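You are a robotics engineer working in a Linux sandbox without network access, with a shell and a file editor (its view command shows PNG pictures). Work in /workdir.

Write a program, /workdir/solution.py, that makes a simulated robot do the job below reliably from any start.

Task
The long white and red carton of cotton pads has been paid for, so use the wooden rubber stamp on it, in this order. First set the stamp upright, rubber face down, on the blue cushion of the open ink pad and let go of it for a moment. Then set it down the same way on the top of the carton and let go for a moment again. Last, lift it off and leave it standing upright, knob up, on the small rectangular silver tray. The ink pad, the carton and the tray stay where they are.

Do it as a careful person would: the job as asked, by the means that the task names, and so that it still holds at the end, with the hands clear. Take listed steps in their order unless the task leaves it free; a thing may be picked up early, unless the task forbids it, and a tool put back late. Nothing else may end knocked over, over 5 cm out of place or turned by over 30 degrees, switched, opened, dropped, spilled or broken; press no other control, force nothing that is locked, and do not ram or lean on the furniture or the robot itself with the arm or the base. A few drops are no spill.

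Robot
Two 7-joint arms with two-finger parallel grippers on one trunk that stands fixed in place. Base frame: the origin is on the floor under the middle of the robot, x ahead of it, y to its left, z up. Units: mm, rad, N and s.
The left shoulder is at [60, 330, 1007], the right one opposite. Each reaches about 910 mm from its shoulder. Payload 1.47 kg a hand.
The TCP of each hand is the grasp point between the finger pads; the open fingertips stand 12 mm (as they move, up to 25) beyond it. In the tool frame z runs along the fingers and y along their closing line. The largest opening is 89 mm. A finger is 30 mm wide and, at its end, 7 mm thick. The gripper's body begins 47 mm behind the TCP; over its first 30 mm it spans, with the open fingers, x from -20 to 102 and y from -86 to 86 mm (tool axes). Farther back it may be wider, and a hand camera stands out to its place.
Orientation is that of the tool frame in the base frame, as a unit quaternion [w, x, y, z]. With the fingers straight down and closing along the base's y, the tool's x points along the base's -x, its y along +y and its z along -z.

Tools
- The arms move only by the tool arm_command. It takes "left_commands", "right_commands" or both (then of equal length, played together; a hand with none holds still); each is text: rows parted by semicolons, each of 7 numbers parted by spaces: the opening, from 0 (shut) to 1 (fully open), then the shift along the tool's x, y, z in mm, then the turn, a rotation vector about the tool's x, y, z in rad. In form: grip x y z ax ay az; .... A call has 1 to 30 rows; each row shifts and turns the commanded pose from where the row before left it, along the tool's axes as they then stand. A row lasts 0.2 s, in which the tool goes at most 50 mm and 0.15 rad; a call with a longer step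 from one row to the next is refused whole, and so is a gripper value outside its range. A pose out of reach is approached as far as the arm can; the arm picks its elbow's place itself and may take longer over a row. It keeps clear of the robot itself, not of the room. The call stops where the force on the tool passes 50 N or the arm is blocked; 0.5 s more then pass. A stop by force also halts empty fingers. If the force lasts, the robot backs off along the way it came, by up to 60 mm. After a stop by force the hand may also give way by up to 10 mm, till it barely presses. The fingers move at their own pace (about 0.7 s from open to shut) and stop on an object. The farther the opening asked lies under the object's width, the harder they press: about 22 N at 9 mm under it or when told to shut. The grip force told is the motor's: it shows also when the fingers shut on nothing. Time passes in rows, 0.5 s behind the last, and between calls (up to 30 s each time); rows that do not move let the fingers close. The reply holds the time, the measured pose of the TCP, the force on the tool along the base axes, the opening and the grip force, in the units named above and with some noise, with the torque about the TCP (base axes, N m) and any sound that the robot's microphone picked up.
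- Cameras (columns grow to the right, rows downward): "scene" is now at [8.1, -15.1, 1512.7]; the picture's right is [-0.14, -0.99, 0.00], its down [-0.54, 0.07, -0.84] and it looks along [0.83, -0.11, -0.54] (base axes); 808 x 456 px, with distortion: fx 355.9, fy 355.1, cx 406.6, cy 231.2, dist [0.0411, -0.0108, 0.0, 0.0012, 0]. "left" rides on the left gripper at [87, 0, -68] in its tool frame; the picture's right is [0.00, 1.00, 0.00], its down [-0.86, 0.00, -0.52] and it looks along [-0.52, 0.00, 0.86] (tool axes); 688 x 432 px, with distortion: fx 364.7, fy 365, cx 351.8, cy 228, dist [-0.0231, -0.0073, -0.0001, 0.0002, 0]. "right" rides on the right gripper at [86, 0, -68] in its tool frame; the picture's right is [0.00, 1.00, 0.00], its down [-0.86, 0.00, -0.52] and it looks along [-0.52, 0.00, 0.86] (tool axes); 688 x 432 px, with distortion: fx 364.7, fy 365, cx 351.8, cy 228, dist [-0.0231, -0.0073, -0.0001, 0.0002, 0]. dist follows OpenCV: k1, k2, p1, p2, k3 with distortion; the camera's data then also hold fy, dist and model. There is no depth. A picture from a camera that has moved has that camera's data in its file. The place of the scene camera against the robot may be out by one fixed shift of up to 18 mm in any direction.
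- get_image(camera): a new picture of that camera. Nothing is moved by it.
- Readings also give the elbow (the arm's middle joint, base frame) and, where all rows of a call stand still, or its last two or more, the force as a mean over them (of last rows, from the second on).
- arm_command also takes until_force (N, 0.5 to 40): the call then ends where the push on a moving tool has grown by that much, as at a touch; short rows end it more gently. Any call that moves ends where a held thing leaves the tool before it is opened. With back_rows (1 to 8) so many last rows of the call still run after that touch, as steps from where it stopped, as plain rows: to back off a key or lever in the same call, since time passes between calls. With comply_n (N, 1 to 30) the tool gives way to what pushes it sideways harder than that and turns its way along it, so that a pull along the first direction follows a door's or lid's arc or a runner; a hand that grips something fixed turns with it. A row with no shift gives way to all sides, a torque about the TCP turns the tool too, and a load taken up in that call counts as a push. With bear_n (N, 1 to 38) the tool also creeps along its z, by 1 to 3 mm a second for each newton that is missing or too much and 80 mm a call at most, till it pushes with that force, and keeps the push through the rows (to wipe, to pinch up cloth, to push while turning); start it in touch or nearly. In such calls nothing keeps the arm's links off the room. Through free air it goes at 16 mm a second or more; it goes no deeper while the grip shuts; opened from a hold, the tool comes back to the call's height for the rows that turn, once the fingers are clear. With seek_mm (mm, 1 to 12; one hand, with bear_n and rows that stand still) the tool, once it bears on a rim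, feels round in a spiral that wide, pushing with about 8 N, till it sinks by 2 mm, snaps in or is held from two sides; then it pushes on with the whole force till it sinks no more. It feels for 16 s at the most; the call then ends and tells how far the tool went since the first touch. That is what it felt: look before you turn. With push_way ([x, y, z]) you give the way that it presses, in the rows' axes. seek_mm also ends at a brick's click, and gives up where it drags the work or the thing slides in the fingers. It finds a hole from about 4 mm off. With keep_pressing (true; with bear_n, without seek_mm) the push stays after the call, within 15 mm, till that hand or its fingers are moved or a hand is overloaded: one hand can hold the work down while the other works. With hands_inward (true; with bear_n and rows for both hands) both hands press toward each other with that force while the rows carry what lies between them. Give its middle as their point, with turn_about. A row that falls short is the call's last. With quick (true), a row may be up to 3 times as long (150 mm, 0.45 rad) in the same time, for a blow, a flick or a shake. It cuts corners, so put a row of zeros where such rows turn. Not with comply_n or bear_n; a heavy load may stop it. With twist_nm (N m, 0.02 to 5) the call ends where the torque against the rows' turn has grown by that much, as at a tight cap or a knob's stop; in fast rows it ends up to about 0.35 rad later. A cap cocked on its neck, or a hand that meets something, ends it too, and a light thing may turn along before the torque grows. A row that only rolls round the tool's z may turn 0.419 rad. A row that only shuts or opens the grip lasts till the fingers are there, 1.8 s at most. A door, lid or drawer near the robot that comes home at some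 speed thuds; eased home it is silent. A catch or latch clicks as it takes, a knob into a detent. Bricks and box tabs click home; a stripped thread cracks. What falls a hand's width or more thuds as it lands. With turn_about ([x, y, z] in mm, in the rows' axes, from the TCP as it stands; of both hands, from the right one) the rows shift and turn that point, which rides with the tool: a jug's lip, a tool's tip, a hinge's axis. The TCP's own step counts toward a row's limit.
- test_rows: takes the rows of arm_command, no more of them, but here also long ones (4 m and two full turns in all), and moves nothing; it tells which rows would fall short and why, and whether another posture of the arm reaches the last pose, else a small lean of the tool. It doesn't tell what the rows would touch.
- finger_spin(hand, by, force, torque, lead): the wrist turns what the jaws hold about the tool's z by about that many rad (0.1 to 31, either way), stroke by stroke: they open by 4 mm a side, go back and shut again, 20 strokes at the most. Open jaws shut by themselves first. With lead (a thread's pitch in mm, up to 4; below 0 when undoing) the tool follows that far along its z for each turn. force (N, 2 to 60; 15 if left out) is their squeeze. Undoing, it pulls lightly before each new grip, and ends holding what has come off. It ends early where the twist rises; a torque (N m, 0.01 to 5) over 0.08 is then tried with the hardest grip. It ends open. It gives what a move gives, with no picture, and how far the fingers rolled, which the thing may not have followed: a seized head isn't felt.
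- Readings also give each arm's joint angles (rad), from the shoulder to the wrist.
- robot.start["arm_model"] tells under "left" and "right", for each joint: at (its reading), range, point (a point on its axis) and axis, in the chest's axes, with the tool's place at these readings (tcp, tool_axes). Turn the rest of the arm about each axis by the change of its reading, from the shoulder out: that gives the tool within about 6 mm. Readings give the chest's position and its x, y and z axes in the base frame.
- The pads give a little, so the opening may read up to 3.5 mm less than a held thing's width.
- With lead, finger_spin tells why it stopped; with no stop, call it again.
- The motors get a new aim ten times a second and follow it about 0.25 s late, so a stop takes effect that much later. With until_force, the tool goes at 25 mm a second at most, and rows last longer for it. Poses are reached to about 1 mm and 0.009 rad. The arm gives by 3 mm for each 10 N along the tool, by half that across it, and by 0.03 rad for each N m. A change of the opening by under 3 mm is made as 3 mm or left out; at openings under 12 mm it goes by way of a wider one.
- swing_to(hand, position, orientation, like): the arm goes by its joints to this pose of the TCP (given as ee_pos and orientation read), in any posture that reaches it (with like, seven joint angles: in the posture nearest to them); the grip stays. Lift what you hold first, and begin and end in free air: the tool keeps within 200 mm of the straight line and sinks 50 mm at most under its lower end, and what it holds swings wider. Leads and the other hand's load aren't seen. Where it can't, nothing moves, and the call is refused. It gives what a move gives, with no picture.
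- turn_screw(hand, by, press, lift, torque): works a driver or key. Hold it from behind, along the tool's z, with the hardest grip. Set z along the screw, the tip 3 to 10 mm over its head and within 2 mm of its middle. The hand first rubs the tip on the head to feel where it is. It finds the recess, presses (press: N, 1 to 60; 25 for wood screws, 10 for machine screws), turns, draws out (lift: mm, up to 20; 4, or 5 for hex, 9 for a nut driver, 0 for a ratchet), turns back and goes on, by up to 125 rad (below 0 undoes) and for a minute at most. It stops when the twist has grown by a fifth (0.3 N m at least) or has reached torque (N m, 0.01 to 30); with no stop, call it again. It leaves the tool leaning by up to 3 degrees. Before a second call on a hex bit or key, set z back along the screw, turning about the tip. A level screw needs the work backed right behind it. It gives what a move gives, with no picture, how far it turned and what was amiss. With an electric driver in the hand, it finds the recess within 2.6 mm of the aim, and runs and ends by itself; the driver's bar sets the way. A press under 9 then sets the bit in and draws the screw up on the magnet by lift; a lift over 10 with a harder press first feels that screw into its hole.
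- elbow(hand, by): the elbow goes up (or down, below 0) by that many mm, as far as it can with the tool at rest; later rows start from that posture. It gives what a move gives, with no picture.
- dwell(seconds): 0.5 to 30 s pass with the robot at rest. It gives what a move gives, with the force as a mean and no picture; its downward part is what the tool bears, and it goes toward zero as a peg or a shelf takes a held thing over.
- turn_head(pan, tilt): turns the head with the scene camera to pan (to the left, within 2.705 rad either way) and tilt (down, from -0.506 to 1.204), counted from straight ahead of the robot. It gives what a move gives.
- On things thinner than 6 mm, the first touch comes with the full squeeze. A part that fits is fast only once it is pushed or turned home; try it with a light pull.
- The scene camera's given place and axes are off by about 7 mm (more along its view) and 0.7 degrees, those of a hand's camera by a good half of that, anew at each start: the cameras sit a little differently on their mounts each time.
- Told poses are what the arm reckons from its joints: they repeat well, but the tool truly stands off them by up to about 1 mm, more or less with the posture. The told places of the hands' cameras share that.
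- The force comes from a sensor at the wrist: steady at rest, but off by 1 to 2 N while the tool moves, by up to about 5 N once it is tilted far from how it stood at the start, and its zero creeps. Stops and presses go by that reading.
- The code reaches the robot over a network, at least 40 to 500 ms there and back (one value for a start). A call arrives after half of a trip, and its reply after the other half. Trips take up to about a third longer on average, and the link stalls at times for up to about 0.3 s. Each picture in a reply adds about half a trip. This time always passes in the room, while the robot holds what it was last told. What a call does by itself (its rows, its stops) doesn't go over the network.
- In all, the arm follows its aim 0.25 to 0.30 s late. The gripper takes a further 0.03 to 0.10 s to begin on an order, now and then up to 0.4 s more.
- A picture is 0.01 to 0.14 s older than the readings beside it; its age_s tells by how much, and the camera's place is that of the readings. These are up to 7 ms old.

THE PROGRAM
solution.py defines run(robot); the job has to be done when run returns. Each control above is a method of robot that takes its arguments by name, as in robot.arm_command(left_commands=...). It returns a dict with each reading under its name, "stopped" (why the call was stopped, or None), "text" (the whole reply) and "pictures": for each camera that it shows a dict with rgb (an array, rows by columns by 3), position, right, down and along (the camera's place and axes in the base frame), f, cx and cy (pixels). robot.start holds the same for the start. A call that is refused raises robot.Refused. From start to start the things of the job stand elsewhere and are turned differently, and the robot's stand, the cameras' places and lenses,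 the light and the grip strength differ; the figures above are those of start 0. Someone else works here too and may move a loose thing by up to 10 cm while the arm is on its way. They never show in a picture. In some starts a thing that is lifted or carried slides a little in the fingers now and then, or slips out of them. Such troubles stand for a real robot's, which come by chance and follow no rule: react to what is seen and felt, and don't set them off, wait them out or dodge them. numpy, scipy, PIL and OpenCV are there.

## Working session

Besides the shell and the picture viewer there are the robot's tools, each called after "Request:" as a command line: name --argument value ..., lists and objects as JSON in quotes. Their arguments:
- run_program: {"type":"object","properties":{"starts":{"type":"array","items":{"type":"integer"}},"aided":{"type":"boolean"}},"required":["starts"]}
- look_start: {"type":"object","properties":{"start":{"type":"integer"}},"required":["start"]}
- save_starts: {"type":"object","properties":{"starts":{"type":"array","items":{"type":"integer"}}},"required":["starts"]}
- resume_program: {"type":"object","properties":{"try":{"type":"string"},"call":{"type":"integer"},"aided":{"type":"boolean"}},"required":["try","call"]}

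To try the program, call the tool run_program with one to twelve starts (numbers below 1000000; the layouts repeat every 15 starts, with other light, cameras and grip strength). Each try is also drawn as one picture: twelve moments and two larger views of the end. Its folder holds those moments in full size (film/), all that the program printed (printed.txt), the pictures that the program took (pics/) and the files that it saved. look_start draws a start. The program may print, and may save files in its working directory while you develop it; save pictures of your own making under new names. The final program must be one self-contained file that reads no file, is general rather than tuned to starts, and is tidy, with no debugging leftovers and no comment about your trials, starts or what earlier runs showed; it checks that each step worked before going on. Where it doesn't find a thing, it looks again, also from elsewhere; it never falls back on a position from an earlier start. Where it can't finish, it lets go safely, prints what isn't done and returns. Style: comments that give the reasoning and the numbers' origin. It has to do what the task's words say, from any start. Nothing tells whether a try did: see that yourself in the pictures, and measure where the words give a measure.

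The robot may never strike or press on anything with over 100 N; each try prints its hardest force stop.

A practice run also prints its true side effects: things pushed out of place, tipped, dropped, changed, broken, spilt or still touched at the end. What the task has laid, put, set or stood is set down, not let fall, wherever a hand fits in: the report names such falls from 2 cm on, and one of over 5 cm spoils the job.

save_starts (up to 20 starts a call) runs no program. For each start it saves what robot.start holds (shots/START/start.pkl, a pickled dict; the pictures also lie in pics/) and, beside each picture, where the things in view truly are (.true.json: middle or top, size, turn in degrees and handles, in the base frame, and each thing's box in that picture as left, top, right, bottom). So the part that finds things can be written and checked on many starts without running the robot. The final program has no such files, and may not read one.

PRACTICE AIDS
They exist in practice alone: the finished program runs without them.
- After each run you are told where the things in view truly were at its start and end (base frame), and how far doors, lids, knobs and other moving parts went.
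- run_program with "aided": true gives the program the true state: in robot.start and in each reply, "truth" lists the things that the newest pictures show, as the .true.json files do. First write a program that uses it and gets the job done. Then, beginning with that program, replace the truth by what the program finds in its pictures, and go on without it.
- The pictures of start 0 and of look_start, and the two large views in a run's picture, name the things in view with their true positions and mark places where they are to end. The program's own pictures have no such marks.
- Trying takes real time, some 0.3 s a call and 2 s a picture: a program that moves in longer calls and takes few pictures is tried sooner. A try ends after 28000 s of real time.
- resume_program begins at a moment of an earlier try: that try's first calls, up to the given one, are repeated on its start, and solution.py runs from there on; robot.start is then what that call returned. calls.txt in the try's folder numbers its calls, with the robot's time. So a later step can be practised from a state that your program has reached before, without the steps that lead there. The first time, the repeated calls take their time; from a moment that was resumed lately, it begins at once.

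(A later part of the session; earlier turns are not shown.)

```bash
cd /workdir; ls runs | tail -25; echo; ls runs/039_start477; echo; cat runs/039_start477/log.txt | cut -c1-220 | head -150; cat dev/tail.py; cat dev/tail_near.py
```

```text
033_start464
034_start463
035_start465
035_start466
035_start467
035_start468
035_start469
035_start470
035_start471
035_start472
035_start473
035_start474
036_start467
037_start465
038_start468
039_start475
039_start476
039_start477
039_start478
039_start479
039_start480
039_start481
039_start483
039_start485
039_start487

calls.txt
film
film.png
log.txt
meta.json
pics
printed.txt
solution.py

     3.5 l swing1  p=[540.0, 430.0, 1149.6] h-0 t31 F=[-0.3, -0.1, -0.1] w=88.8 g=0.1 q=[-0.18, -0.35, -0.07, 2.07, 0.13, 0.89, -0.3] 
   pic 3 survey [('rubber', [696.0, -108.0, 839.0], -13.0, 0), ('ink pa', [552.0, -73.0, 814.0], -173.0, None), ('cotton', [664.0, -509.0, 831.0], -98.0, 0), ('silver', [633.0, 306.0, 804.0], 102.0, None)]
     7.7 r swing1  p=[539.5, -430.4, 1149.8] h-0 t31 F=[0.0, 0.1, 0.3] w=88.8 g=0.0 q=[-0.2, -0.35, -0.04, 2.07, 0.14, 0.9, -0.3] 
   pic 4 survey [('rubber', [696.0, -108.0, 839.0], -13.0, 0), ('ink pa', [552.0, -73.0, 814.0], -173.0, None), ('cotton', [664.0, -509.0, 831.0], -98.0, 0), ('silver', [633.0, 306.0, 804.0], 102.0, None)]
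    10.1 l swing1  p=[680.1, 299.0, 1149.8] h-0 t31 F=[0.5, -0.1, -0.1] w=88.8 g=0.1 q=[-0.07, 0.09, 0.13, 1.61, -0.06, 0.9, 0.09] 
   pic 5 survey [('rubber', [696.0, -108.0, 839.0], -13.0, 0), ('ink pa', [552.0, -73.0, 814.0], -173.0, None), ('cotton', [664.0, -509.0, 831.0], -98.0, 0), ('silver', [633.0, 306.0, 804.0], 102.0, None)]
    13.3 r swing1  p=[680.4, -301.0, 1149.9] h-0 t31 F=[-0.3, 0.1, 0.0] w=88.8 g=0.0 q=[-0.09, 0.09, 0.15, 1.61, -0.06, 0.9, 0.09] 
   pic 6 survey [('rubber', [696.0, -108.0, 839.0], -13.0, 0), ('ink pa', [552.0, -73.0, 814.0], -173.0, None), ('cotton', [664.0, -509.0, 831.0], -98.0, 0), ('silver', [633.0, 306.0, 804.0], 102.0, None)]
    16.5 l swing1  p=[541.0, 170.9, 1149.9] h-0 t31 F=[0.2, 0.2, -0.2] w=88.8 g=0.1 q=[0.29, -0.28, 0.09, 2.0, -0.21, 0.92, 0.46] 
   pic 7 survey [('rubber', [696.0, -108.0, 839.0], -13.0, 0), ('ink pa', [552.0, -73.0, 814.0], -173.0, None), ('cotton', [664.0, -509.0, 831.0], -98.0, 0), ('silver', [633.0, 306.0, 804.0], 102.0, None)]
    19.7 r swing1  p=[540.7, -170.1, 1149.5] h0 t31 F=[0.1, 0.0, 0.4] w=88.8 g=0.1 q=[0.29, -0.28, 0.09, 2.0, -0.21, 0.92, 0.47] 
   pic 8 survey [('rubber', [696.0, -108.0, 839.0], -13.0, 0), ('ink pa', [552.0, -73.0, 814.0], -173.0, None), ('cotton', [664.0, -509.0, 831.0], -98.0, 0), ('silver', [633.0, 306.0, 804.0], 102.0, None)]
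     mount_shift [4.0, 3.3, -4.1] 0.5s
     mount_shift [1.1, 4.2, -2.2] 0.5s
     table_height 806.4495358939125 3.1s
     find_place ('pad', 6, ([553.3, -68.3, 812.7], 'yaw', 7.4, 'lean', 0.0), 1.08) 7.5s
     find_place ('carton', 6, ([663.1, -507.8, 862.1], 'yaw', -97.6, 'lean', 0.0), 1.01) 5.6s
     find_place ('tray', 6, ([633.0, 312.0, 804.7], 'yaw', 102.2, 'lean', 0.0), 1.01) 6.6s
     find_stamp (6, ([696.8, -104.1, 861.9], 'yaw', 166.1, 'lean', 0.0), 0.41) 7.6s
     table_front (491.26047317068026, np.float64(799.8034866466769)) 0.1s
    53.1 l swing1  p=[450.7, 419.2, 1150.5] h-0 t15 F=[0.2, 0.0, -0.4] w=88.8 g=0.0 q=[-0.23, -0.44, -0.02, 2.02, 0.06, 1.31, -0.26] 
  TAKE right cost 0.6 tilt 15/15 roll -10/3 goal ([553.3, -68.3, 875.8], 'yaw', -172.6, 'lean', 0.0)
    55.8 r swing1  p=[659.0, -111.1, 1020.0] h10 t15 F=[-0.3, 0.0, 0.0] w=88.8 g=0.0 q=[0.36, 0.35, 0.01, 1.51, -0.07, 1.02, 0.22] 
   pic 9 take [('rubber', [696.0, -108.0, 839.0], -13.0, 0), ('ink pa', [552.0, -73.0, 814.0], -173.0, None), ('cotton', [664.0, -509.0, 831.0], -98.0, 0), ('silver', [633.0, 306.0, 804.0], 102.0, None)]
     find_stamp (1, ([695.5, -107.6, 862.8], 'yaw', 167.1, 'lean', 0.0), 0.4) 1.5s
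     accept ([695.5, -107.6, 862.7], 'yaw', 167.1, 'lean', 0.0) 0.4 0.4
    60.3 r arm_c4  p=[677.0, -110.5, 924.2] h11 t15 F=[-0.1, 0.1, 0.1] w=62.1 g=0.0 q=[0.33, 0.48, 0.02, 1.6, -0.06, 0.81, 0.19] 
   pic 10 take [('rubber', [696.0, -108.0, 839.0], -13.0, 0), ('ink pa', [552.0, -73.0, 814.0], -173.0, None), ('cotton', [664.0, -509.0, 831.0], -98.0, 0), ('silver', [633.0, 306.0, 804.0], 102.0, None)]
     accept ([695.8, -108.2, 862.9], 'yaw', 166.4, 'lean', 0.0) 0.4 0.37
    63.4 r arm_c4  p=[681.2, -111.5, 909.9] h10 t15 F=[0.0, 0.2, 0.1] w=48.0 g=0.1 q=[0.35, 0.51, 0.01, 1.6, -0.08, 0.77, 0.22] 
    66.8 r arm_c12 ['until_force'] p=[696.9, -107.5, 857.1] h10 t15 F=[-0.1, 0.0, 0.1] w=48.0 g=0.0 q=[0.34, 0.63, 0.01, 1.57, -0.07, 0.68, 0.22] 
    68.5 r arm_c1  p=[696.8, -107.7, 857.5] h10 t15 F=[0.2, -0.4, 0.1] w=30.3 g=28.2 q=[0.34, 0.62, 0.01, 1.57, -0.07, 0.68, 0.22] 
    70.5 r arm_c5  p=[696.7, -107.3, 906.1] h10 t15 F=[0.0, -0.1, -0.5] w=30.3 g=27.8 q=[0.34, 0.56, 0.01, 1.52, -0.07, 0.79, 0.21] 
     can_follow 7 True
    73.8 r arm_c9  p=[554.0, -67.7, 906.3] h31 t15 F=[0.2, -0.2, -0.4] w=30.3 g=28.0 q=[0.33, 0.2, 0.16, 2.06, -0.02, 0.62, -0.04] 
   pic 11 deliver [('rubber', [553.0, -68.0, 889.0], 8.0, 1), ('ink pa', [552.0, -73.0, 814.0], -173.0, None), ('cotton', [664.0, -509.0, 831.0], -98.0, 0), ('silver', [633.0, 306.0, 804.0], 102.0, None)]
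     refit pad True 0.89 [-0.5, -4.3, 0.0] [552.7, -72.6, 813.8]
    76.0 r arm_c1 ['until_force'] p=[554.0, -71.7, 905.4] h31 t15 F=[0.3, 0.2, -0.5] w=30.3 g=28.0 q=[0.32, 0.19, 0.16, 2.08, -0.02, 0.6, -0.05] 
    81.8 r arm_c29 ['until_force'] p=[554.4, -71.3, 871.4] h31 t15 F=[0.2, 0.3, 0.4] w=30.3 g=27.8 q=[0.33, 0.25, 0.15, 2.11, -0.04, 0.51, -0.02] ["stopped in row 25 (right hand): the force on the tool changed by as much
    84.5 r arm_c8 ['bear_n'] p=[554.5, -71.2, 871.4] h30 t15 F=[0.3, -0.1, 3.2] w=30.3 g=27.0 q=[0.33, 0.25, 0.15, 2.11, -0.04, 0.51, -0.02] 
    86.0 r arm_c1  p=[554.0, -72.0, 868.2] h30 t15 F=[0.0, 0.1, 0.1] w=62.1 g=0.0 q=[0.33, 0.26, 0.15, 2.12, -0.04, 0.5, -0.02] 
    88.5 r dwell1  p=[554.1, -72.0, 868.3] h30 t15 F=[-0.1, 0.2, 0.3] w=62.1 g=0.0 q=[0.33, 0.26, 0.15, 2.12, -0.04, 0.5, -0.02] 
    90.3 r arm_c4  p=[538.4, -80.8, 936.0] h30 t15 F=[0.2, -0.2, 0.2] w=62.1 g=0.1 q=[0.31, 0.09, 0.16, 2.11, -0.0, 0.67, -0.05] 
   pic 12 look_back [('rubber', [554.0, -72.0, 853.0], 7.0, 0), ('ink pa', [553.0, -73.0, 814.0], -173.0, None), ('cotton', [664.0, -509.0, 831.0], -98.0, 0), ('silver', [633.0, 306.0, 804.0], 102.0, None)]
    93.1 r arm_c5  p=[519.4, -93.2, 1019.7] h30 t15 F=[0.0, 0.0, 0.2] w=62.1 g=0.0 q=[0.3, -0.06, 0.16, 2.04, 0.04, 0.89, -0.08] 
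   pic 13 look_back [('rubber', [554.0, -72.0, 853.0], 7.0, 0), ('ink pa', [553.0, -73.0, 814.0], -173.0, None), ('cotton', [664.0, -509.0, 831.0], -98.0, 0), ('silver', [633.0, 306.0, 804.0], 102.0, None)]
     find_stamp (2, ([553.3, -71.7, 876.2], 'yaw', 4.5, 'lean', 0.0), 0.47) 3.1s
     refit pad True 1.07 [-0.5, 0.3, 0.0] [552.2, -72.3, 813.8]
The stamp stands on the ink pad.
  TAKE right cost 1.0 tilt 15/15 roll 32/-26 goal ([663.1, -507.8, 923.8], 'yaw', -97.6, 'lean', 0.0)
    99.3 r swing1  p=[534.5, -105.5, 1020.0] h60 t15 F=[-0.2, 0.2, 0.2] w=62.1 g=0.1 q=[0.28, 0.0, 0.1, 1.95, 0.2, 0.99, -0.76] 
   pic 14 take [('rubber', [554.0, -72.0, 853.0], 7.0, 0), ('ink pa', [553.0, -73.0, 814.0], -173.0, None), ('cotton', [664.0, -509.0, 831.0], -98.0, 0), ('silver', [633.0, 306.0, 804.0], 102.0, None)]
     find_stamp (1, ([552.9, -72.3, 872.5], 'yaw', 4.3, 'lean', 0.0), 0.47) 1.7s
     accept ([553.0, -72.1, 874.0], 'yaw', 4.6, 'lean', 0.0) 0.45 0.45
   103.6 r arm_c3  p=[543.3, -87.9, 935.8] h60 t15 F=[0.1, 0.2, 0.4] w=62.1 g=0.0 q=[0.3, 0.13, 0.13, 2.05, 0.2, 0.76, -0.76] 
   pic 15 take [('rubber', [554.0, -72.0, 853.0], 7.0, 0), ('ink pa', [553.0, -73.0, 814.0], -173.0, None), ('cotton', [664.0, -509.0, 831.0], -98.0, 0), ('silver', [633.0, 306.0, 804.0], 102.0, None)]
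     accept ([553.5, -72.3, 876.0], 'yaw', 4.4, 'lean', 0.0) 0.53 0.53
   106.8 r arm_c3  p=[546.4, -84.2, 922.6] h60 t15 F=[0.2, 0.3, 0.2] w=48.0 g=0.1 q=[0.3, 0.16, 0.13, 2.06, 0.19, 0.72, -0.75] 
   110.1 r arm_c11 ['until_force'] p=[553.0, -72.3, 870.4] h60 t15 F=[0.5, 0.0, 0.4] w=48.0 g=0.0 q=[0.31, 0.27, 0.14, 2.06, 0.19, 0.61, -0.75] 
   111.7 r arm_c1  p=[553.5, -72.8, 871.0] h60 t15 F=[0.1, 0.0, 0.6] w=30.9 g=27.7 q=[0.31, 0.27, 0.14, 2.06, 0.19, 0.61, -0.75] 
   114.1 r arm_c3  p=[553.5, -72.9, 905.7] h60 t15 F=[0.3, 0.5, -0.4] w=30.9 g=27.9 q=[0.31, 0.22, 0.14, 2.02, 0.18, 0.7, -0.74] 
     can_follow 23 True
   119.0 r arm_c17  p=[662.3, -317.7, 953.5] h3 t15 F=[-0.1, 0.1, -0.2] w=30.9 g=28.5 q=[0.19, 0.28, -0.19, 1.82, 0.09, 0.79, -0.08] 
  PRACTICE DROP at [662.0, -318.0, 954.0] 64.9886019403316
   120.8 r arm_c3  p=[662.2, -318.3, 958.6] h0 t14 F=[-0.1, 0.3, -1.1] w=30.9 g=28.6 q=[0.3, 0.45, -0.24, 1.5, -0.15, 1.18, 0.12] 
   123.7 r arm_c1  p=[662.3, -317.7, 958.5] h0 t14 F=[-0.1, 0.5, -0.6] w=0.0 g=19.9 q=[0.3, 0.45, -0.24, 1.5, -0.15, 1.18, 0.12] 
The stamp has slipped out of the right hand.
   125.3 r arm_c1  p=[662.3, -317.7, 958.6] h0 t14 F=[-0.1, 0.5, -0.7] w=62.4 g=0.1 q=[0.3, 0.45, -0.24, 1.5, -0.15, 1.18, 0.12] 
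   127.1 r arm_c4  p=[657.9, -297.0, 1045.1] h0 t14 F=[-0.1, 0.1, -0.7] w=62.4 g=0.1 q=[0.32, 0.43, -0.23, 1.28, -0.14, 1.42, 0.12] 
   129.4 r swing1  p=[591.6, -387.4, 1039.4] h0 t31 F=[0.1, 0.3, 0.1] w=62.4 g=0.1 q=[-0.07, -0.16, -0.05, 2.22, 0.11, 0.56, -0.2] 
   pic 16 look_down_on [('rubber', [590.0, -221.0, 822.0], 131.0, 108), ('ink pa', [553.0, -73.0, 814.0], -173.0, None), ('cotton', [664.0, -509.0, 831.0], -98.0, 0), ('silver', [633.0, 306.0, 804.0], 102.0, None)]
   131.9 r swing1  p=[592.1, -247.3, 1039.5] h-0 t31 F=[-0.3, 0.0, -0.6] w=62.4 g=0.0 q=[0.12, -0.14, 0.05, 2.2, -0.16, 0.56, 0.28] 
   pic 17 look_down_on [('rubber', [590.0, -221.0, 822.0], 131.0, 108), ('ink pa', [553.0, -73.0, 814.0], -173.0, None), ('cotton', [664.0, -509.0, 831.0], -98.0, 0), ('silver', [633.0, 306.0, 804.0], 102.0, None)]
     find_stamp (2, ([576.4, -203.9, 818.1], 'yaw', -49.4, 'lean', 107.8), 0.61) 4.9s
   140.0 r swing1  p=[521.4, -142.3, 1039.2] h0 t31 F=[-0.5, -0.3, 0.0] w=62.4 g=0.0 q=[0.31, -0.26, 0.13, 2.29, -0.32, 0.64, 0.66] 
   pic 18 look_down_on [('rubber', [590.0, -221.0, 822.0], 131.0, 108), ('ink pa', [553.0, -73.0, 814.0], -173.0, None), ('cotton', [664.0, -509.0, 831.0], -98.0, 0), ('silver', [633.0, 306.0, 804.0], 102.0, None)]
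   143.1 r swing1  p=[521.6, -3.3, 1039.9] h-0 t31 F=[0.0, 0.2, 0.1] w=62.4 g=0.1 q=[0.56, 0.01, 0.16, 1.98, -0.49, 0.8, 1.0] 
   pic 19 look_down_on [('rubber', [590.0, -221.0, 822.0], 131.0, 108), ('ink pa', [553.0, -73.0, 814.0], -173.0, None), ('cotton', [664.0, -509.0, 831.0], -98.0, 0), ('silver', [633.0, 306.0, 804.0], 102.0, None)]
     refit pad True 1.09 [0.4, -1.3, 0.0] [552.6, -73.6, 813.8]
  TAKE right cost 10.7 tilt 28/80 roll 107/-18 goal ([552.4, -71.8, 875.8], 'yaw', 7.3, 'lean', 0.0)
   148.9 r swing1  p=[539.6, -141.2, 1019.8] h121 t27 F=[-0.3, 0.1, -0.6] w=62.4 g=0.0 q=[0.44, 0.12, 0.15, 1.8, -0.51, 1.28, -1.36] 
   pic 20 take [('rubber', [590.0, -221.0, 822.0], 131.0, 108), ('ink pa', [553.0, -73.0, 814.0], -173.0, None), ('cotton', [664.0, -509.0, 831.0], -98.0, 0), ('silver', [633.0, 306.0, 804.0], 102.0, None)]
     find_stamp (1, ([578.8, -211.7, 811.3], 'yaw', -48.8, 'lean', 107.8), 0.62) 1.6s
     accept ([578.9, -212.0, 811.0], 'yaw', -48.7, 'lean', 107.8) 0.62 0.62
   153.5 r arm_c5  p=[560.3, -181.9, 887.5] h121 t28 F=[-0.4, 0.2, -0.3] w=62.4 g=0.0 q=[0.38, 0.25, 0.09, 2.02, -0.65, 0.94, -1.25] 
   pic 21 take [('rubber', [590.0, -221.0, 822.0], 131.0, 108), ('ink pa', [553.0, -73.0, 814.0], -173.0, None), ('cotton', [664.0, -509.0, 831.0], -98.0, 0), ('silver', [633.0, 306.0, 804.0], 102.0, None)]
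     accept ([577.4, -206.9, 817.3], 'yaw', -49.5, 'lean', 107.8) 0.63 0.6
   156.2 r arm_c2  p=[562.8, -182.0, 881.8] h120 t28 F=[-0.1, -0.1, -1.1] w=48.3 g=0.2 q=[0.37, 0.27, 0.09, 2.01, -0.65, 0.93, -1.23] 
   159.7 r arm_c12 ['until_force'] p=[576.2, -205.0, 831.8] h120 t28 F=[-0.5, 0.2, -0.9] w=48.3 g=0.0 q=[0.34, 0.36, 0.05, 2.03, -0.72, 0.81, -1.19] 
   161.7 r arm_c1  p=[576.6, -204.8, 832.0] h120 t28 F=[-0.3, 0.0, -0.7] w=30.9 g=28.0 q=[0.35, 0.36, 0.05, 2.04, -0.73, 0.81, -1.18] 
   164.1 r arm_c7  p=[576.7, -205.5, 908.1] h120 t28 F=[-0.2, 0.0, -1.4] w=30.9 g=27.5 q=[0.33, 0.23, 0.08, 1.99, -0.63, 0.96, -1.31] 
     can_follow 20 True
   171.8 r arm_c30  p=[603.2, -93.5, 925.8] h26 t47 F=[0.6, 0.6, -0.1] w=30.9 g=28.2 q=[-0.14, 0.26, 0.71, 2.12, 1.6, -0.09, -1.54] 
   176.0 r arm_c6  p=[539.8, -75.2, 911.4] h11 t79 F=[0.1, 0.5, -0.5] w=30.9 g=27.9 q=[2.17, 1.56, -1.4, 2.38, 3.06, 0.45, -1.28] ["right hand out of reach, approached as far as the arm can: row 6 (row 6: the arm would m
   177.2 r arm_c1 ['until_force'] p=[539.7, -75.2, 910.9] h11 t79 F=[0.4, 0.5, -0.2] w=30.9 g=27.9 q=[2.17, 1.56, -1.4, 2.38, 3.06, 0.45, -1.28] ["right hand out of reach, approached as far as the arm can: row 1 (row 1: 
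   184.2 r arm_c30 ['until_force'] p=[539.8, -75.2, 909.6] h11 t79 F=[0.5, 0.6, -0.2] w=30.9 g=27.8 q=[2.17, 1.56, -1.4, 2.38, 3.06, 0.45, -1.28] 
   185.4 r arm_c8 ['bear_n'] p=[539.8, -75.1, 908.4] h11 t79 F=[0.2, 0.0, 0.0] w=30.9 g=27.5 q=[2.17, 1.56, -1.4, 2.38, 3.07, 0.45, -1.28] ["right hand out of reach, approached as far as the arm can: row 1 (row 1: the ar
The stamp met nothing to stand on.
   186.6 r arm_c1  p=[539.7, -75.1, 910.8] h11 t79 F=[0.2, 0.4, -0.1] w=30.9 g=27.6 q=[2.17, 1.56, -1.4, 2.38, 3.06, 0.45, -1.28] 
     can_follow 20 True
   194.0 r arm_c30  p=[621.8, -188.3, 908.1] h105 t15 F=[-0.2, -0.2, -1.0] w=30.9 g=27.5 q=[1.29, 1.27, -1.62, 1.57, 1.05, 1.5, -2.14] 
   196.0 r arm_c5  p=[577.2, -204.6, 908.1] h120 t28 F=[-0.3, 0.1, -1.0] w=30.9 g=28.3 q=[1.6, 1.39, -1.7, 1.94, 1.04, 1.25, -2.41] 
   198.8 r arm_c9 ['until_force'] p=[575.8, -205.1, 866.1] h121 t29 F=[-0.1, -0.3, -1.3] w=30.9 g=27.5 q=[1.61, 1.44, -1.62, 1.97, 1.1, 1.19, -2.4] 
   204.9 r arm_c28 ['until_force'] p=[576.5, -205.3, 831.1] h121 t28 F=[-0.1, 0.0, 0.2] w=30.9 g=27.6 q=[1.61, 1.47, -1.55, 1.99, 1.16, 1.14, -2.4] ["stopped in row 25 (right hand): the force on the tool changed by as mu
   207.6 r arm_c8 ['bear_n'] p=[576.7, -205.3, 831.0] h121 t28 F=[-0.7, -0.2, 3.4] w=30.9 g=28.2 q=[1.61, 1.47, -1.55, 1.99, 1.16, 1.13, -2.4] 
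   209.4 r arm_c1  p=[576.7, -205.2, 831.1] h121 t28 F=[-0.1, 0.0, -0.3] w=62.1 g=0.0 q=[1.61, 1.47, -1.55, 1.99, 1.16, 1.13, -2.4] 
   211.9 r dwell1  p=[576.7, -205.2, 831.1] h121 t28 F=[-0.3, 0.0, -0.3] w=62.1 g=0.0 q=[1.61, 1.47, -1.55, 1.99, 1.16, 1.13, -2.4] 
   214.4 r arm_c8  p=[554.4, -168.9, 1018.1] h120 t28 F=[0.0, 0.2, -0.9] w=62.1 g=0.1 q=[1.65, 1.28, -1.88, 1.79, 0.86, 1.45, -2.35] 
   218.9 r swing1  p=[521.1, -276.6, 1039.2] h0 t31 F=[0.0, 0.0, -0.3] w=62.1 g=0.1 q=[0.1, -0.41, 0.04, 2.44, -0.09, 0.58, 0.19] 
   pic 22 look_down_on [('rubber', [591.0, -223.0, 822.0], 132.0, 109), ('ink pa', [553.0, -73.0, 814.0], -173.0, None), ('cotton', [664.0, -509.0, 831.0], -98.0, 0), ('silver', [633.0, 306.0, 804.0], 102.0, None)]
   221.5 r swing1  p=[521.5, -136.2, 1040.1] h-0 t31 F=[0.0, 0.3, -0.3] w=62.1 g=0.0 q=[0.32, -0.25, 0.14, 2.28, -0.33, 0.65, 0.68] 
   pic 23 look_down_on [('rubber', [591.0, -223.0, 822.0], 132.0, 109), ('ink pa', [553.0, -73.0, 814.0], -173.0, None), ('cotton', [664.0, -509.0, 831.0], -98.0, 0), ('silver', [633.0, 306.0, 804.0], 102.0, None)]
     find_stamp (2, ([577.0, -207.1, 815.3], 'yaw', -47.7, 'lean', 107.8), 0.6) 4.9s
   228.3 r swing1  p=[521.3, -141.4, 1039.9] h0 t31 F=[0.1, 0.4, 0.1] w=62.1 g=0.1 q=[0.32, -0.26, 0.13, 2.29, -0.32, 0.64, 0.66] 
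   pic 24 look_down_on [('rubber', [591.0, -223.0, 822.0], 132.0, 109), ('ink pa', [553.0, -73.0, 814.0], -173.0, None), ('cotton', [664.0, -509.0, 831.0], -98.0, 0), ('silver', [633.0, 306.0, 804.0], 102.0, None)]
   230.8 r swing1  p=[520.9, -1.4, 1039.4] h-0 t31 F=[-0.3, 0.2, 0.2] w=62.1 g=0.0 q=[0.39, 0.01, 0.33, 1.98, -0.5, 0.8, 1.02] 
   pic 25 look_down_on [('rubber', [591.0, -223.0, 822.0], 132.0, 109), ('ink pa', [553.0, -73.0, 814.0], -173.0, None), ('cotton', [664.0, -509.0, 831.0], -98.0, 0), ('silver', [633.0, 306.0, 804.0], 102.0, None)]
     refit pad True 1.09 [-0.0, -1.1, 0.0] [552.3, -72.9, 813.8]
  TAKE right cost 12.5 tilt 28/80 roll 109/-16 goal ([552.4, -72.8, 875.8], 'yaw', 8.6, 'lean', 0.0)
   235.6 r swing1  p=[537.9, -145.8, 1019.6] h122 t26 F=[-0.3, 0.1, -0.9] w=62.1 g=0.1 q=[0.27, 0.1, 0.3, 1.84, -0.51, 1.26, -1.39] 
   pic 26 take [('rubber', [591.0, -223.0, 822.0], 132.0, 109), ('ink pa', [553.0, -73.0, 814.0], -173.0, None), ('cotton', [664.0, -509.0, 831.0], -98.0, 0), ('silver', [633.0, 306.0, 804.0], 102.0, None)]
     find_stamp (1, ([579.4, -213.0, 811.7], 'yaw', -48.2, 'lean', 107.8), 0.63) 1.4s
     accept ([579.5, -213.1, 811.6], 'yaw', -48.2, 'lean', 107.8) 0.63 0.63
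   240.3 r arm_c5  p=[560.7, -183.5, 888.8] h122 t28 F=[-0.2, 0.0, -0.8] w=62.1 g=0.1 q=[0.35, 0.24, 0.12, 2.02, -0.66, 0.94, -1.25] 
   pic 27 take [('rubber', [591.0, -223.0, 822.0], 132.0, 109), ('ink pa', [553.0, -73.0, 814.0], -173.0, None), ('cotton', [664.0, -509.0, 831.0], -98.0, 0), ('silver', [633.0, 306.0, 804.0], 102.0, None)]
     accept ([577.8, -209.0, 817.5], 'yaw', -48.4, 'lean', 107.8) 0.65 0.63
   243.0 r arm_c2  p=[563.9, -184.7, 882.0] h122 t28 F=[0.1, 0.1, -0.7] w=48.0 g=0.0 q=[0.34, 0.26, 0.12, 2.02, -0.67, 0.93, -1.24] 
   246.4 r arm_c12 ['until_force'] p=[575.8, -207.9, 832.2] h121 t28 F=[-0.1, -0.1, -0.7] w=48.0 g=0.1 q=[0.31, 0.35, 0.07, 2.05, -0.74, 0.8, -1.19] 
   248.0 r arm_c1  p=[575.9, -207.4, 832.5] h121 t28 F=[0.0, 0.0, -0.7] w=30.3 g=28.6 q=[0.31, 0.35, 0.07, 2.05, -0.74, 0.8, -1.19] 
   250.4 r arm_c7  p=[575.6, -207.0, 909.1] h121 t28 F=[-0.5, -0.2, -1.4] w=30.3 g=27.9 q=[0.3, 0.22, 0.11, 2.0, -0.64, 0.94, -1.32] 
     can_follow 20 True
   258.2 r arm_c30  p=[603.8, -95.1, 925.4] h27 t47 F=[0.4, 0.5, 0.5] w=30.3 g=27.7 q=[-0.12, 0.26, 0.68, 2.11, 1.66, -0.07, -1.62] 
   262.4 r arm_c6  p=[541.7, -75.9, 911.2] h12 t79 F=[0.4, 0.7, -0.1] w=30.3 g=28.1 q=[2.16, 1.56, -1.4, 2.39, 3.07, 0.48, -1.29] ["right hand out of reach, approached as far as the arm can: row 6 (row 6: the arm would m
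   263.8 r arm_c2 ['until_force'] p=[541.0, -76.6, 910.6] h12 t79 F=[0.3, 0.4, 0.0] w=30.3 g=28.3 q=[2.16, 1.56, -1.4, 2.4, 3.07, 0.48, -1.29] 
   270.8 r arm_c30 ['until_force'] p=[541.1, -76.5, 910.6] h12 t79 F=[0.2, 0.3, 0.0] w=30.3 g=27.9 q=[2.16, 1.56, -1.4, 2.4, 3.07, 0.48, -1.29] 
   272.0 r arm_c8 ['bear_n'] p=[541.1, -76.2, 909.4] h12 t79 F=[0.3, 0.2, 0.0] w=30.3 g=28.1 q=[2.17, 1.57, -1.4, 2.39, 3.06, 0.48, -1.28] ["right hand out of reach, approached as far as the arm can: row 1 (row 1: the ar
The stamp met nothing to stand on.
   273.2 r arm_c1  p=[541.1, -76.2, 910.3] h12 t79 F=[0.4, 0.4, 0.1] w=30.3 g=27.7 q=[2.17, 1.57, -1.4, 2.4, 3.06, 0.48, -1.28] 
     can_follow 20 True
   280.7 r arm_c30  p=[621.4, -191.3, 908.7] h106 t15 F=[-0.1, 0.2, -1.1] w=30.3 g=27.9 q=[1.29, 1.31, -1.67, 1.58, 1.1, 1.52, -2.18] 
   282.7 r arm_c5  p=[575.5, -207.4, 907.9] h121 t28 F=[-0.5, 0.0, -1.0] w=30.3 g=27.9 q=[1.6, 1.45, -1.73, 1.96, 1.1, 1.28, -2.46] 
   285.6 r arm_c9 ['until_force'] p=[575.8, -208.1, 866.7] h121 t28 F=[-0.1, 0.1, -1.0] w=30.3 g=28.5 q=[1.61, 1.51, -1.66, 1.99, 1.18, 1.23, -2.45] 
   291.5 r arm_c28 ['until_force'] p=[576.0, -207.4, 832.0] h121 t28 F=[-0.1, 0.0, 0.4] w=30.3 g=28.3 q=[1.61, 1.53, -1.59, 1.99, 1.22, 1.18, -2.43] ["stopped in row 25 (right hand): the force on the tool changed by as m
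   294.1 r arm_c8 ['bear_n'] p=[576.2, -207.3, 832.0] h121 t28 F=[-0.4, 0.1, 3.3] w=30.3 g=27.8 q=[1.61, 1.53, -1.58, 1.99, 1.22, 1.18, -2.43] 
   296.1 r arm_c1  p=[576.1, -207.2, 832.0] h121 t28 F=[-0.1, 0.2, -0.3] w=62.1 g=0.0 q=[1.61, 1.53, -1.58, 1.99, 1.22, 1.18, -2.43] 
   298.6 r dwell1  p=[576.1, -207.2, 832.0] h121 t28 F=[-0.1, 0.2, -0.5] w=62.1 g=0.1 q=[1.61, 1.53, -1.58, 1.99, 1.22, 1.18, -2.43] 
   301.2 r arm_c8  p=[553.5, -171.4, 1017.7] h121 t28 F=[0.0, 0.2, -0.6] w=62.1 g=0.0 q=[1.64, 1.33, -1.92, 1.8, 0.91, 1.48, -2.4] 
   305.3 r swing1  p=[521.2, -279.6, 1040.3] h0 t31 F=[0.2, 0.4, -0.4] w=62.1 g=0.1 q=[0.09, -0.41, 0.04, 2.44, -0.09, 0.58, 0.18] 
   pic 28 look_down_on [('rubber', [592.0, -224.0, 822.0], 134.0, 109), ('ink pa', [553.0, -73.0, 814.0], -173.0, None), ('cotton', [664.0, -509.0, 831.0], -98.0, 0), ('silver', [633.0, 306.0, 804.0], 102.0, None)]
   308.5 r swing1  p=[520.7, -139.8, 1040.1] h-0 t31 F=[-0.4, 0.1, 0.0] w=62.1 g=0.0 q=[0.33, -0.26, 0.12, 2.29, -0.33, 0.65, 0.68] 


# ======================= development only =======================
import builtins, json, time, traceback
def print(*a):
    builtins.print(*a, file=open('log.txt', 'a'))
    if a and not str(a[0]).startswith(' '): builtins.print(*a)
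def _r(v, n=0): return np.round(np.asarray(v, float), n).tolist()
def _pose(P): return None if P is None else (_r(P.p, 1), 'yaw', round(float(np.degrees(np.arctan2(P.R[1, 0], P.R[0, 0]))), 1), 'lean', round(float(np.degrees(np.arccos(np.clip(P.R[2, 2], -1, 1)))), 1))
_call = Arm.call
def call(self, control, **kw):
    try: return _call(self, control, **kw)
    finally:
        r = self.readings; T = self.pose
        extra = [l for l in r['text'].split('\n') if l and not l.startswith(('time_s', 'left_', 'right_', 'chest', 'head', 'left joints', 'right joints'))]
        n = kw.get(self.side + '_commands', '').count(';') + 1
        print(f"  {r['time_s']:6.1f} {self.side[0]} {control[:5]}{n} {[k for k in kw if k in ('until_force', 'bear_n')] or ''} p={_r(T.p, 1)} h{np.degrees(heading_of(T)):.0f} t{np.degrees(tilt_of(T)):.0f} F={_r(self.reading('ft_force'), 1)} w={self.reading('grip_width')} g={self.reading('finger_force')} q={_r(self.reading('joint angles'), 2)}", str(extra)[:200] if extra else '')
Arm.call = call
_meta = []
_shot = Arm.shot
def shot(self):
    r = self.robot.get_image(camera=self.side)
    keep = [t for t in r.get('truth', []) if t['name'] in ('rubber stamp', 'ink pad', 'cotton pad carton', 'silver tray')]
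    _meta.append(dict(cam=self.side, tag=[f.name for f in traceback.extract_stack() if f.name not in ('look','shot','look_at_stamp')][-1], truth=keep, width=float(self.reading('grip_width')), pos=_r(self.pose.p, 2), quat=_r(self.reading('orientation'), 4), mount=_r(self.mount, 2),
                      load=None if self.load is None else [self.load.p.tolist(), self.load.R.tolist()]))
    json.dump(_meta, open('meta.json', 'w'))
    print('   pic', len(_meta) + 2, _meta[-1]['tag'], [(t['name'][:6], t.get('centre', t.get('top')), t['yaw'], t.get('tilt')) for t in keep if t['name'] != 'ink pad' or 'top' in t] or '')
    return r['pictures'][self.side], self.pose
Arm.shot = shot
def _spy(name, show):
    f = globals()[name]
    def g(*a, **k):
        t = time.process_time(); out = f(*a, **k); print('    ', name, show(a, out), f'{time.process_time() - t:.1f}s'); return out
    globals()[name] = g
_spy('find_stamp', lambda a, o: (len(a[0]), _pose(o[0]), round(o[1], 2)))
_spy('find_place', lambda a, o: (a[1], len(a[0]), _pose(o[0]), round(o[1], 2)))
_spy('mount_shift', lambda a, o: _r(o, 1))
_spy('table_height', lambda a, o: o)
_spy('table_front', lambda a, o: (o, a[1]))
_un = Job.refit
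def refit(self, name, pictures):
    face = self.room.places[name]
    found, rating = fit_place(pictures, name, face, [4, 4, 0, 0, 0, 0.025], trust=0.8)
    out = _un(self, name, pictures); print('     refit', name, out, round(rating, 2), _r(found.p - face.p, 1), _r(found.p, 1)); return out
Job.refit = refit
def can_follow(self, path, _f=Arm.can_follow):
    out = _f(self, path); print('     can_follow', len(path), out); return out
Arm.can_follow = can_follow
_acc = Job.accept_stamp
def accept_stamp(self, fit, picture):
    print('     accept', _pose(fit[0]), round(fit[1], 2), fit[0] and round(float(rate_stamp([picture], fit[0].p[None], fit[0].R[None])[0]), 2))
    return _acc(self, fit, picture)
Job.accept_stamp = accept_stamp
_take = Job.take
def take(self, step, levels):
    a, b = self.stamp @ step.grip, step.goal @ step.grip
    print(f"  TAKE {step.arm.side} cost {step.cost:.1f} tilt {np.degrees(tilt_of(a)):.0f}/{np.degrees(tilt_of(b)):.0f} roll {np.degrees(step.arm.roll(a)):.0f}/{np.degrees(step.arm.roll(b)):.0f} goal {_pose(step.goal)}")
    return _take(self, step, levels)
Job.take = take


# ---- practice only: let the stamp fall beside the carton, on the way there and on the way back
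_plan = {'left': {'carton', 'tray'}}
_follow = Arm.follow
def follow(self, path, pace=30.0, **o):
    job = _plan['job']
    if self.load is not None and len(path) > 4 and job.to_do[0] in _plan['left'] and 'carton' in job.room.places:
        d = np.array([outside(job.room.places['carton'], FACE['carton'], (t @ self.load).p) for t in path])
        if d.min() < 10:
            g = _plan['g']
            _plan['left'].discard(job.to_do[0])
            k = int(np.abs(d - g.uniform(15, 70)).argmin())
            _follow(self, path[:k + 1], pace)
            t = self.pose
            print('  PRACTICE DROP at', _r(t.p), d[k])
            _follow(self, [Pose(t.p + 5 * UP, t.R @ turn([g.uniform(-.5, .5), g.uniform(-.3, .6), 0]))], pace)
            self.opening = 0.6
            self.robot.arm_command(**self.as_commands([np.zeros(6)]))
            self.opening = SHUT
            self.call('arm_command', **self.as_commands([np.zeros(6)]))
    return _follow(self, path, pace, **o)
Arm.follow = follow
_init = Job.__init__
def _job(self, robot):
    _init(self, robot); _plan['job'] = self
    _plan['g'] = np.random.default_rng(int(abs(robot.start['left_ee_pos'][0] * 1000 + robot.start['right_ee_pos'][1] * 10)))
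Job.__init__ = _job
```

```bash
cd /workdir; cat runs/039_start477/printed.txt; echo ----; grep -n "TAKE\|PRACTICE\|^[A-Z]" runs/039_start477/log.txt | cut -c1-170; echo; echo ---- 479; cat runs/039_start479/printed.txt; grep -n "TAKE\|PRACTICE\|^[A-Z]" runs/039_start479/log.txt | cut -c1-170
```

```text
The stamp stands on the ink pad.
The stamp has slipped out of the right hand.
The stamp met nothing to stand on.
The stamp met nothing to stand on.
The stamp stands on the ink pad.
The stamp stands on the carton.
The stamp has slipped out of the right hand.
The stamp is not where it was expected.
The stamp stands on the tray.
----
22:  TAKE right cost 0.6 tilt 15/15 roll -10/3 goal ([553.3, -68.3, 875.8], 'yaw', -172.6, 'lean', 0.0)
49:The stamp stands on the ink pad.
50:  TAKE right cost 1.0 tilt 15/15 roll 32/-26 goal ([663.1, -507.8, 923.8], 'yaw', -97.6, 'lean', 0.0)
64:  PRACTICE DROP at [662.0, -318.0, 954.0] 64.9886019403316
67:The stamp has slipped out of the right hand.
80:  TAKE right cost 10.7 tilt 28/80 roll 107/-18 goal ([552.4, -71.8, 875.8], 'yaw', 7.3, 'lean', 0.0)
98:The stamp met nothing to stand on.
119:  TAKE right cost 12.5 tilt 28/80 roll 109/-16 goal ([552.4, -72.8, 875.8], 'yaw', 8.6, 'lean', 0.0)
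137:The stamp met nothing to stand on.
158:  TAKE right cost 12.1 tilt 28/80 roll 110/-16 goal ([552.5, -73.3, 875.8], 'yaw', 8.6, 'lean', 0.0)
184:The stamp stands on the ink pad.
185:  TAKE right cost 1.1 tilt 15/15 roll 33/-29 goal ([663.1, -507.8, 923.8], 'yaw', -97.6, 'lean', 0.0)
212:The stamp stands on the carton.
213:  TAKE right cost 3.3 tilt 52/52 roll 27/-4 goal ([633.0, 312.0, 865.8], 'yaw', 116.5, 'lean', 0.0)
227:  PRACTICE DROP at [662.0, -344.0, 950.0] 40.102707852174376
230:The stamp has slipped out of the right hand.
245:  TAKE right cost 16.4 tilt 5/5 roll 86/-39 goal ([591.3, -280.0, 815.7], 'yaw', 140.0, 'lean', 90.0)
253:The stamp is not where it was expected.
267:  TAKE right cost 11.3 tilt 16/74 roll 166/-22 goal ([632.7, 310.0, 865.8], 'yaw', 116.5, 'lean', 0.0)
293:The stamp stands on the tray.

---- 479
The stamp stands on the ink pad.
The stamp has slipped out of the right hand.
The stamp has slipped out of the right hand.
The stamp stands on the ink pad.
The stamp stands on the carton.
The stamp has slipped out of the right hand.
The stamp has slipped out of the right hand.
The stamp has slipped out of the left hand.
Not found: the stamp.
Not found: the stamp.
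Not found: the stamp.
Not found: the stamp.
Not found: the stamp.
Not found: the stamp.
Not found: the stamp.
Not found: the stamp.
Not found: the stamp.
Not done: standing the stamp on the tray.
22:  TAKE right cost 0.5 tilt 15/15 roll -5/5 goal ([537.8, -129.0, 874.0], 'yaw', -172.3, 'lean', 0.0)
49:The stamp stands on the ink pad.
50:  TAKE right cost 1.6 tilt 15/15 roll -43/39 goal ([599.9, -403.3, 922.0], 'yaw', 48.8, 'lean', 0.0)
64:  PRACTICE DROP at [660.0, -276.0, 950.0] 19.490722553758726
67:The stamp has slipped out of the right hand.
80:  TAKE right cost 12.1 tilt 22/68 roll 135/66 goal ([536.9, -131.8, 874.0], 'yaw', 176.9, 'lean', 0.0)
94:The stamp has slipped out of the right hand.
107:  TAKE right cost 18.8 tilt 0/90 roll -110/-94 goal ([537.1, -132.1, 874.0], 'yaw', 19.6, 'lean', 0.0)
133:The stamp stands on the ink pad.
134:  TAKE right cost 1.1 tilt 15/15 roll -33/28 goal ([599.9, -403.3, 922.0], 'yaw', 48.8, 'lean', 0.0)
161:The stamp stands on the carton.
162:  TAKE right cost 1.2 tilt 22/22 roll -12/5 goal ([643.0, 143.3, 864.0], 'yaw', 115.9, 'lean', 0.0)
176:  PRACTICE DROP at [660.0, -224.0, 949.0] 72.06605624576504
179:The stamp has slipped out of the right hand.
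194:  TAKE right cost 21.7 tilt 0/0 roll -33/-69 goal ([679.8, -120.0, 813.9], 'yaw', 120.0, 'lean', 107.8)
206:The stamp has slipped out of the right hand.
221:  TAKE right cost 22.8 tilt 0/0 roll -38/-88 goal ([559.8, 60.0, 813.9], 'yaw', 120.0, 'lean', 107.8)
252:  TAKE left cost 10.8 tilt 28/80 roll -34/-32 goal ([642.7, 142.7, 864.0], 'yaw', -49.3, 'lean', 0.0)
265:The stamp has slipped out of the left hand.
303:Not found: the stamp.
332:Not found: the stamp.
361:Not found: the stamp.
390:Not found: the stamp.
419:Not found: the stamp.
448:Not found: the stamp.
477:Not found: the stamp.
506:Not found: the stamp.
535:Not found: the stamp.
538:Not done: standing the stamp on the tray.
```

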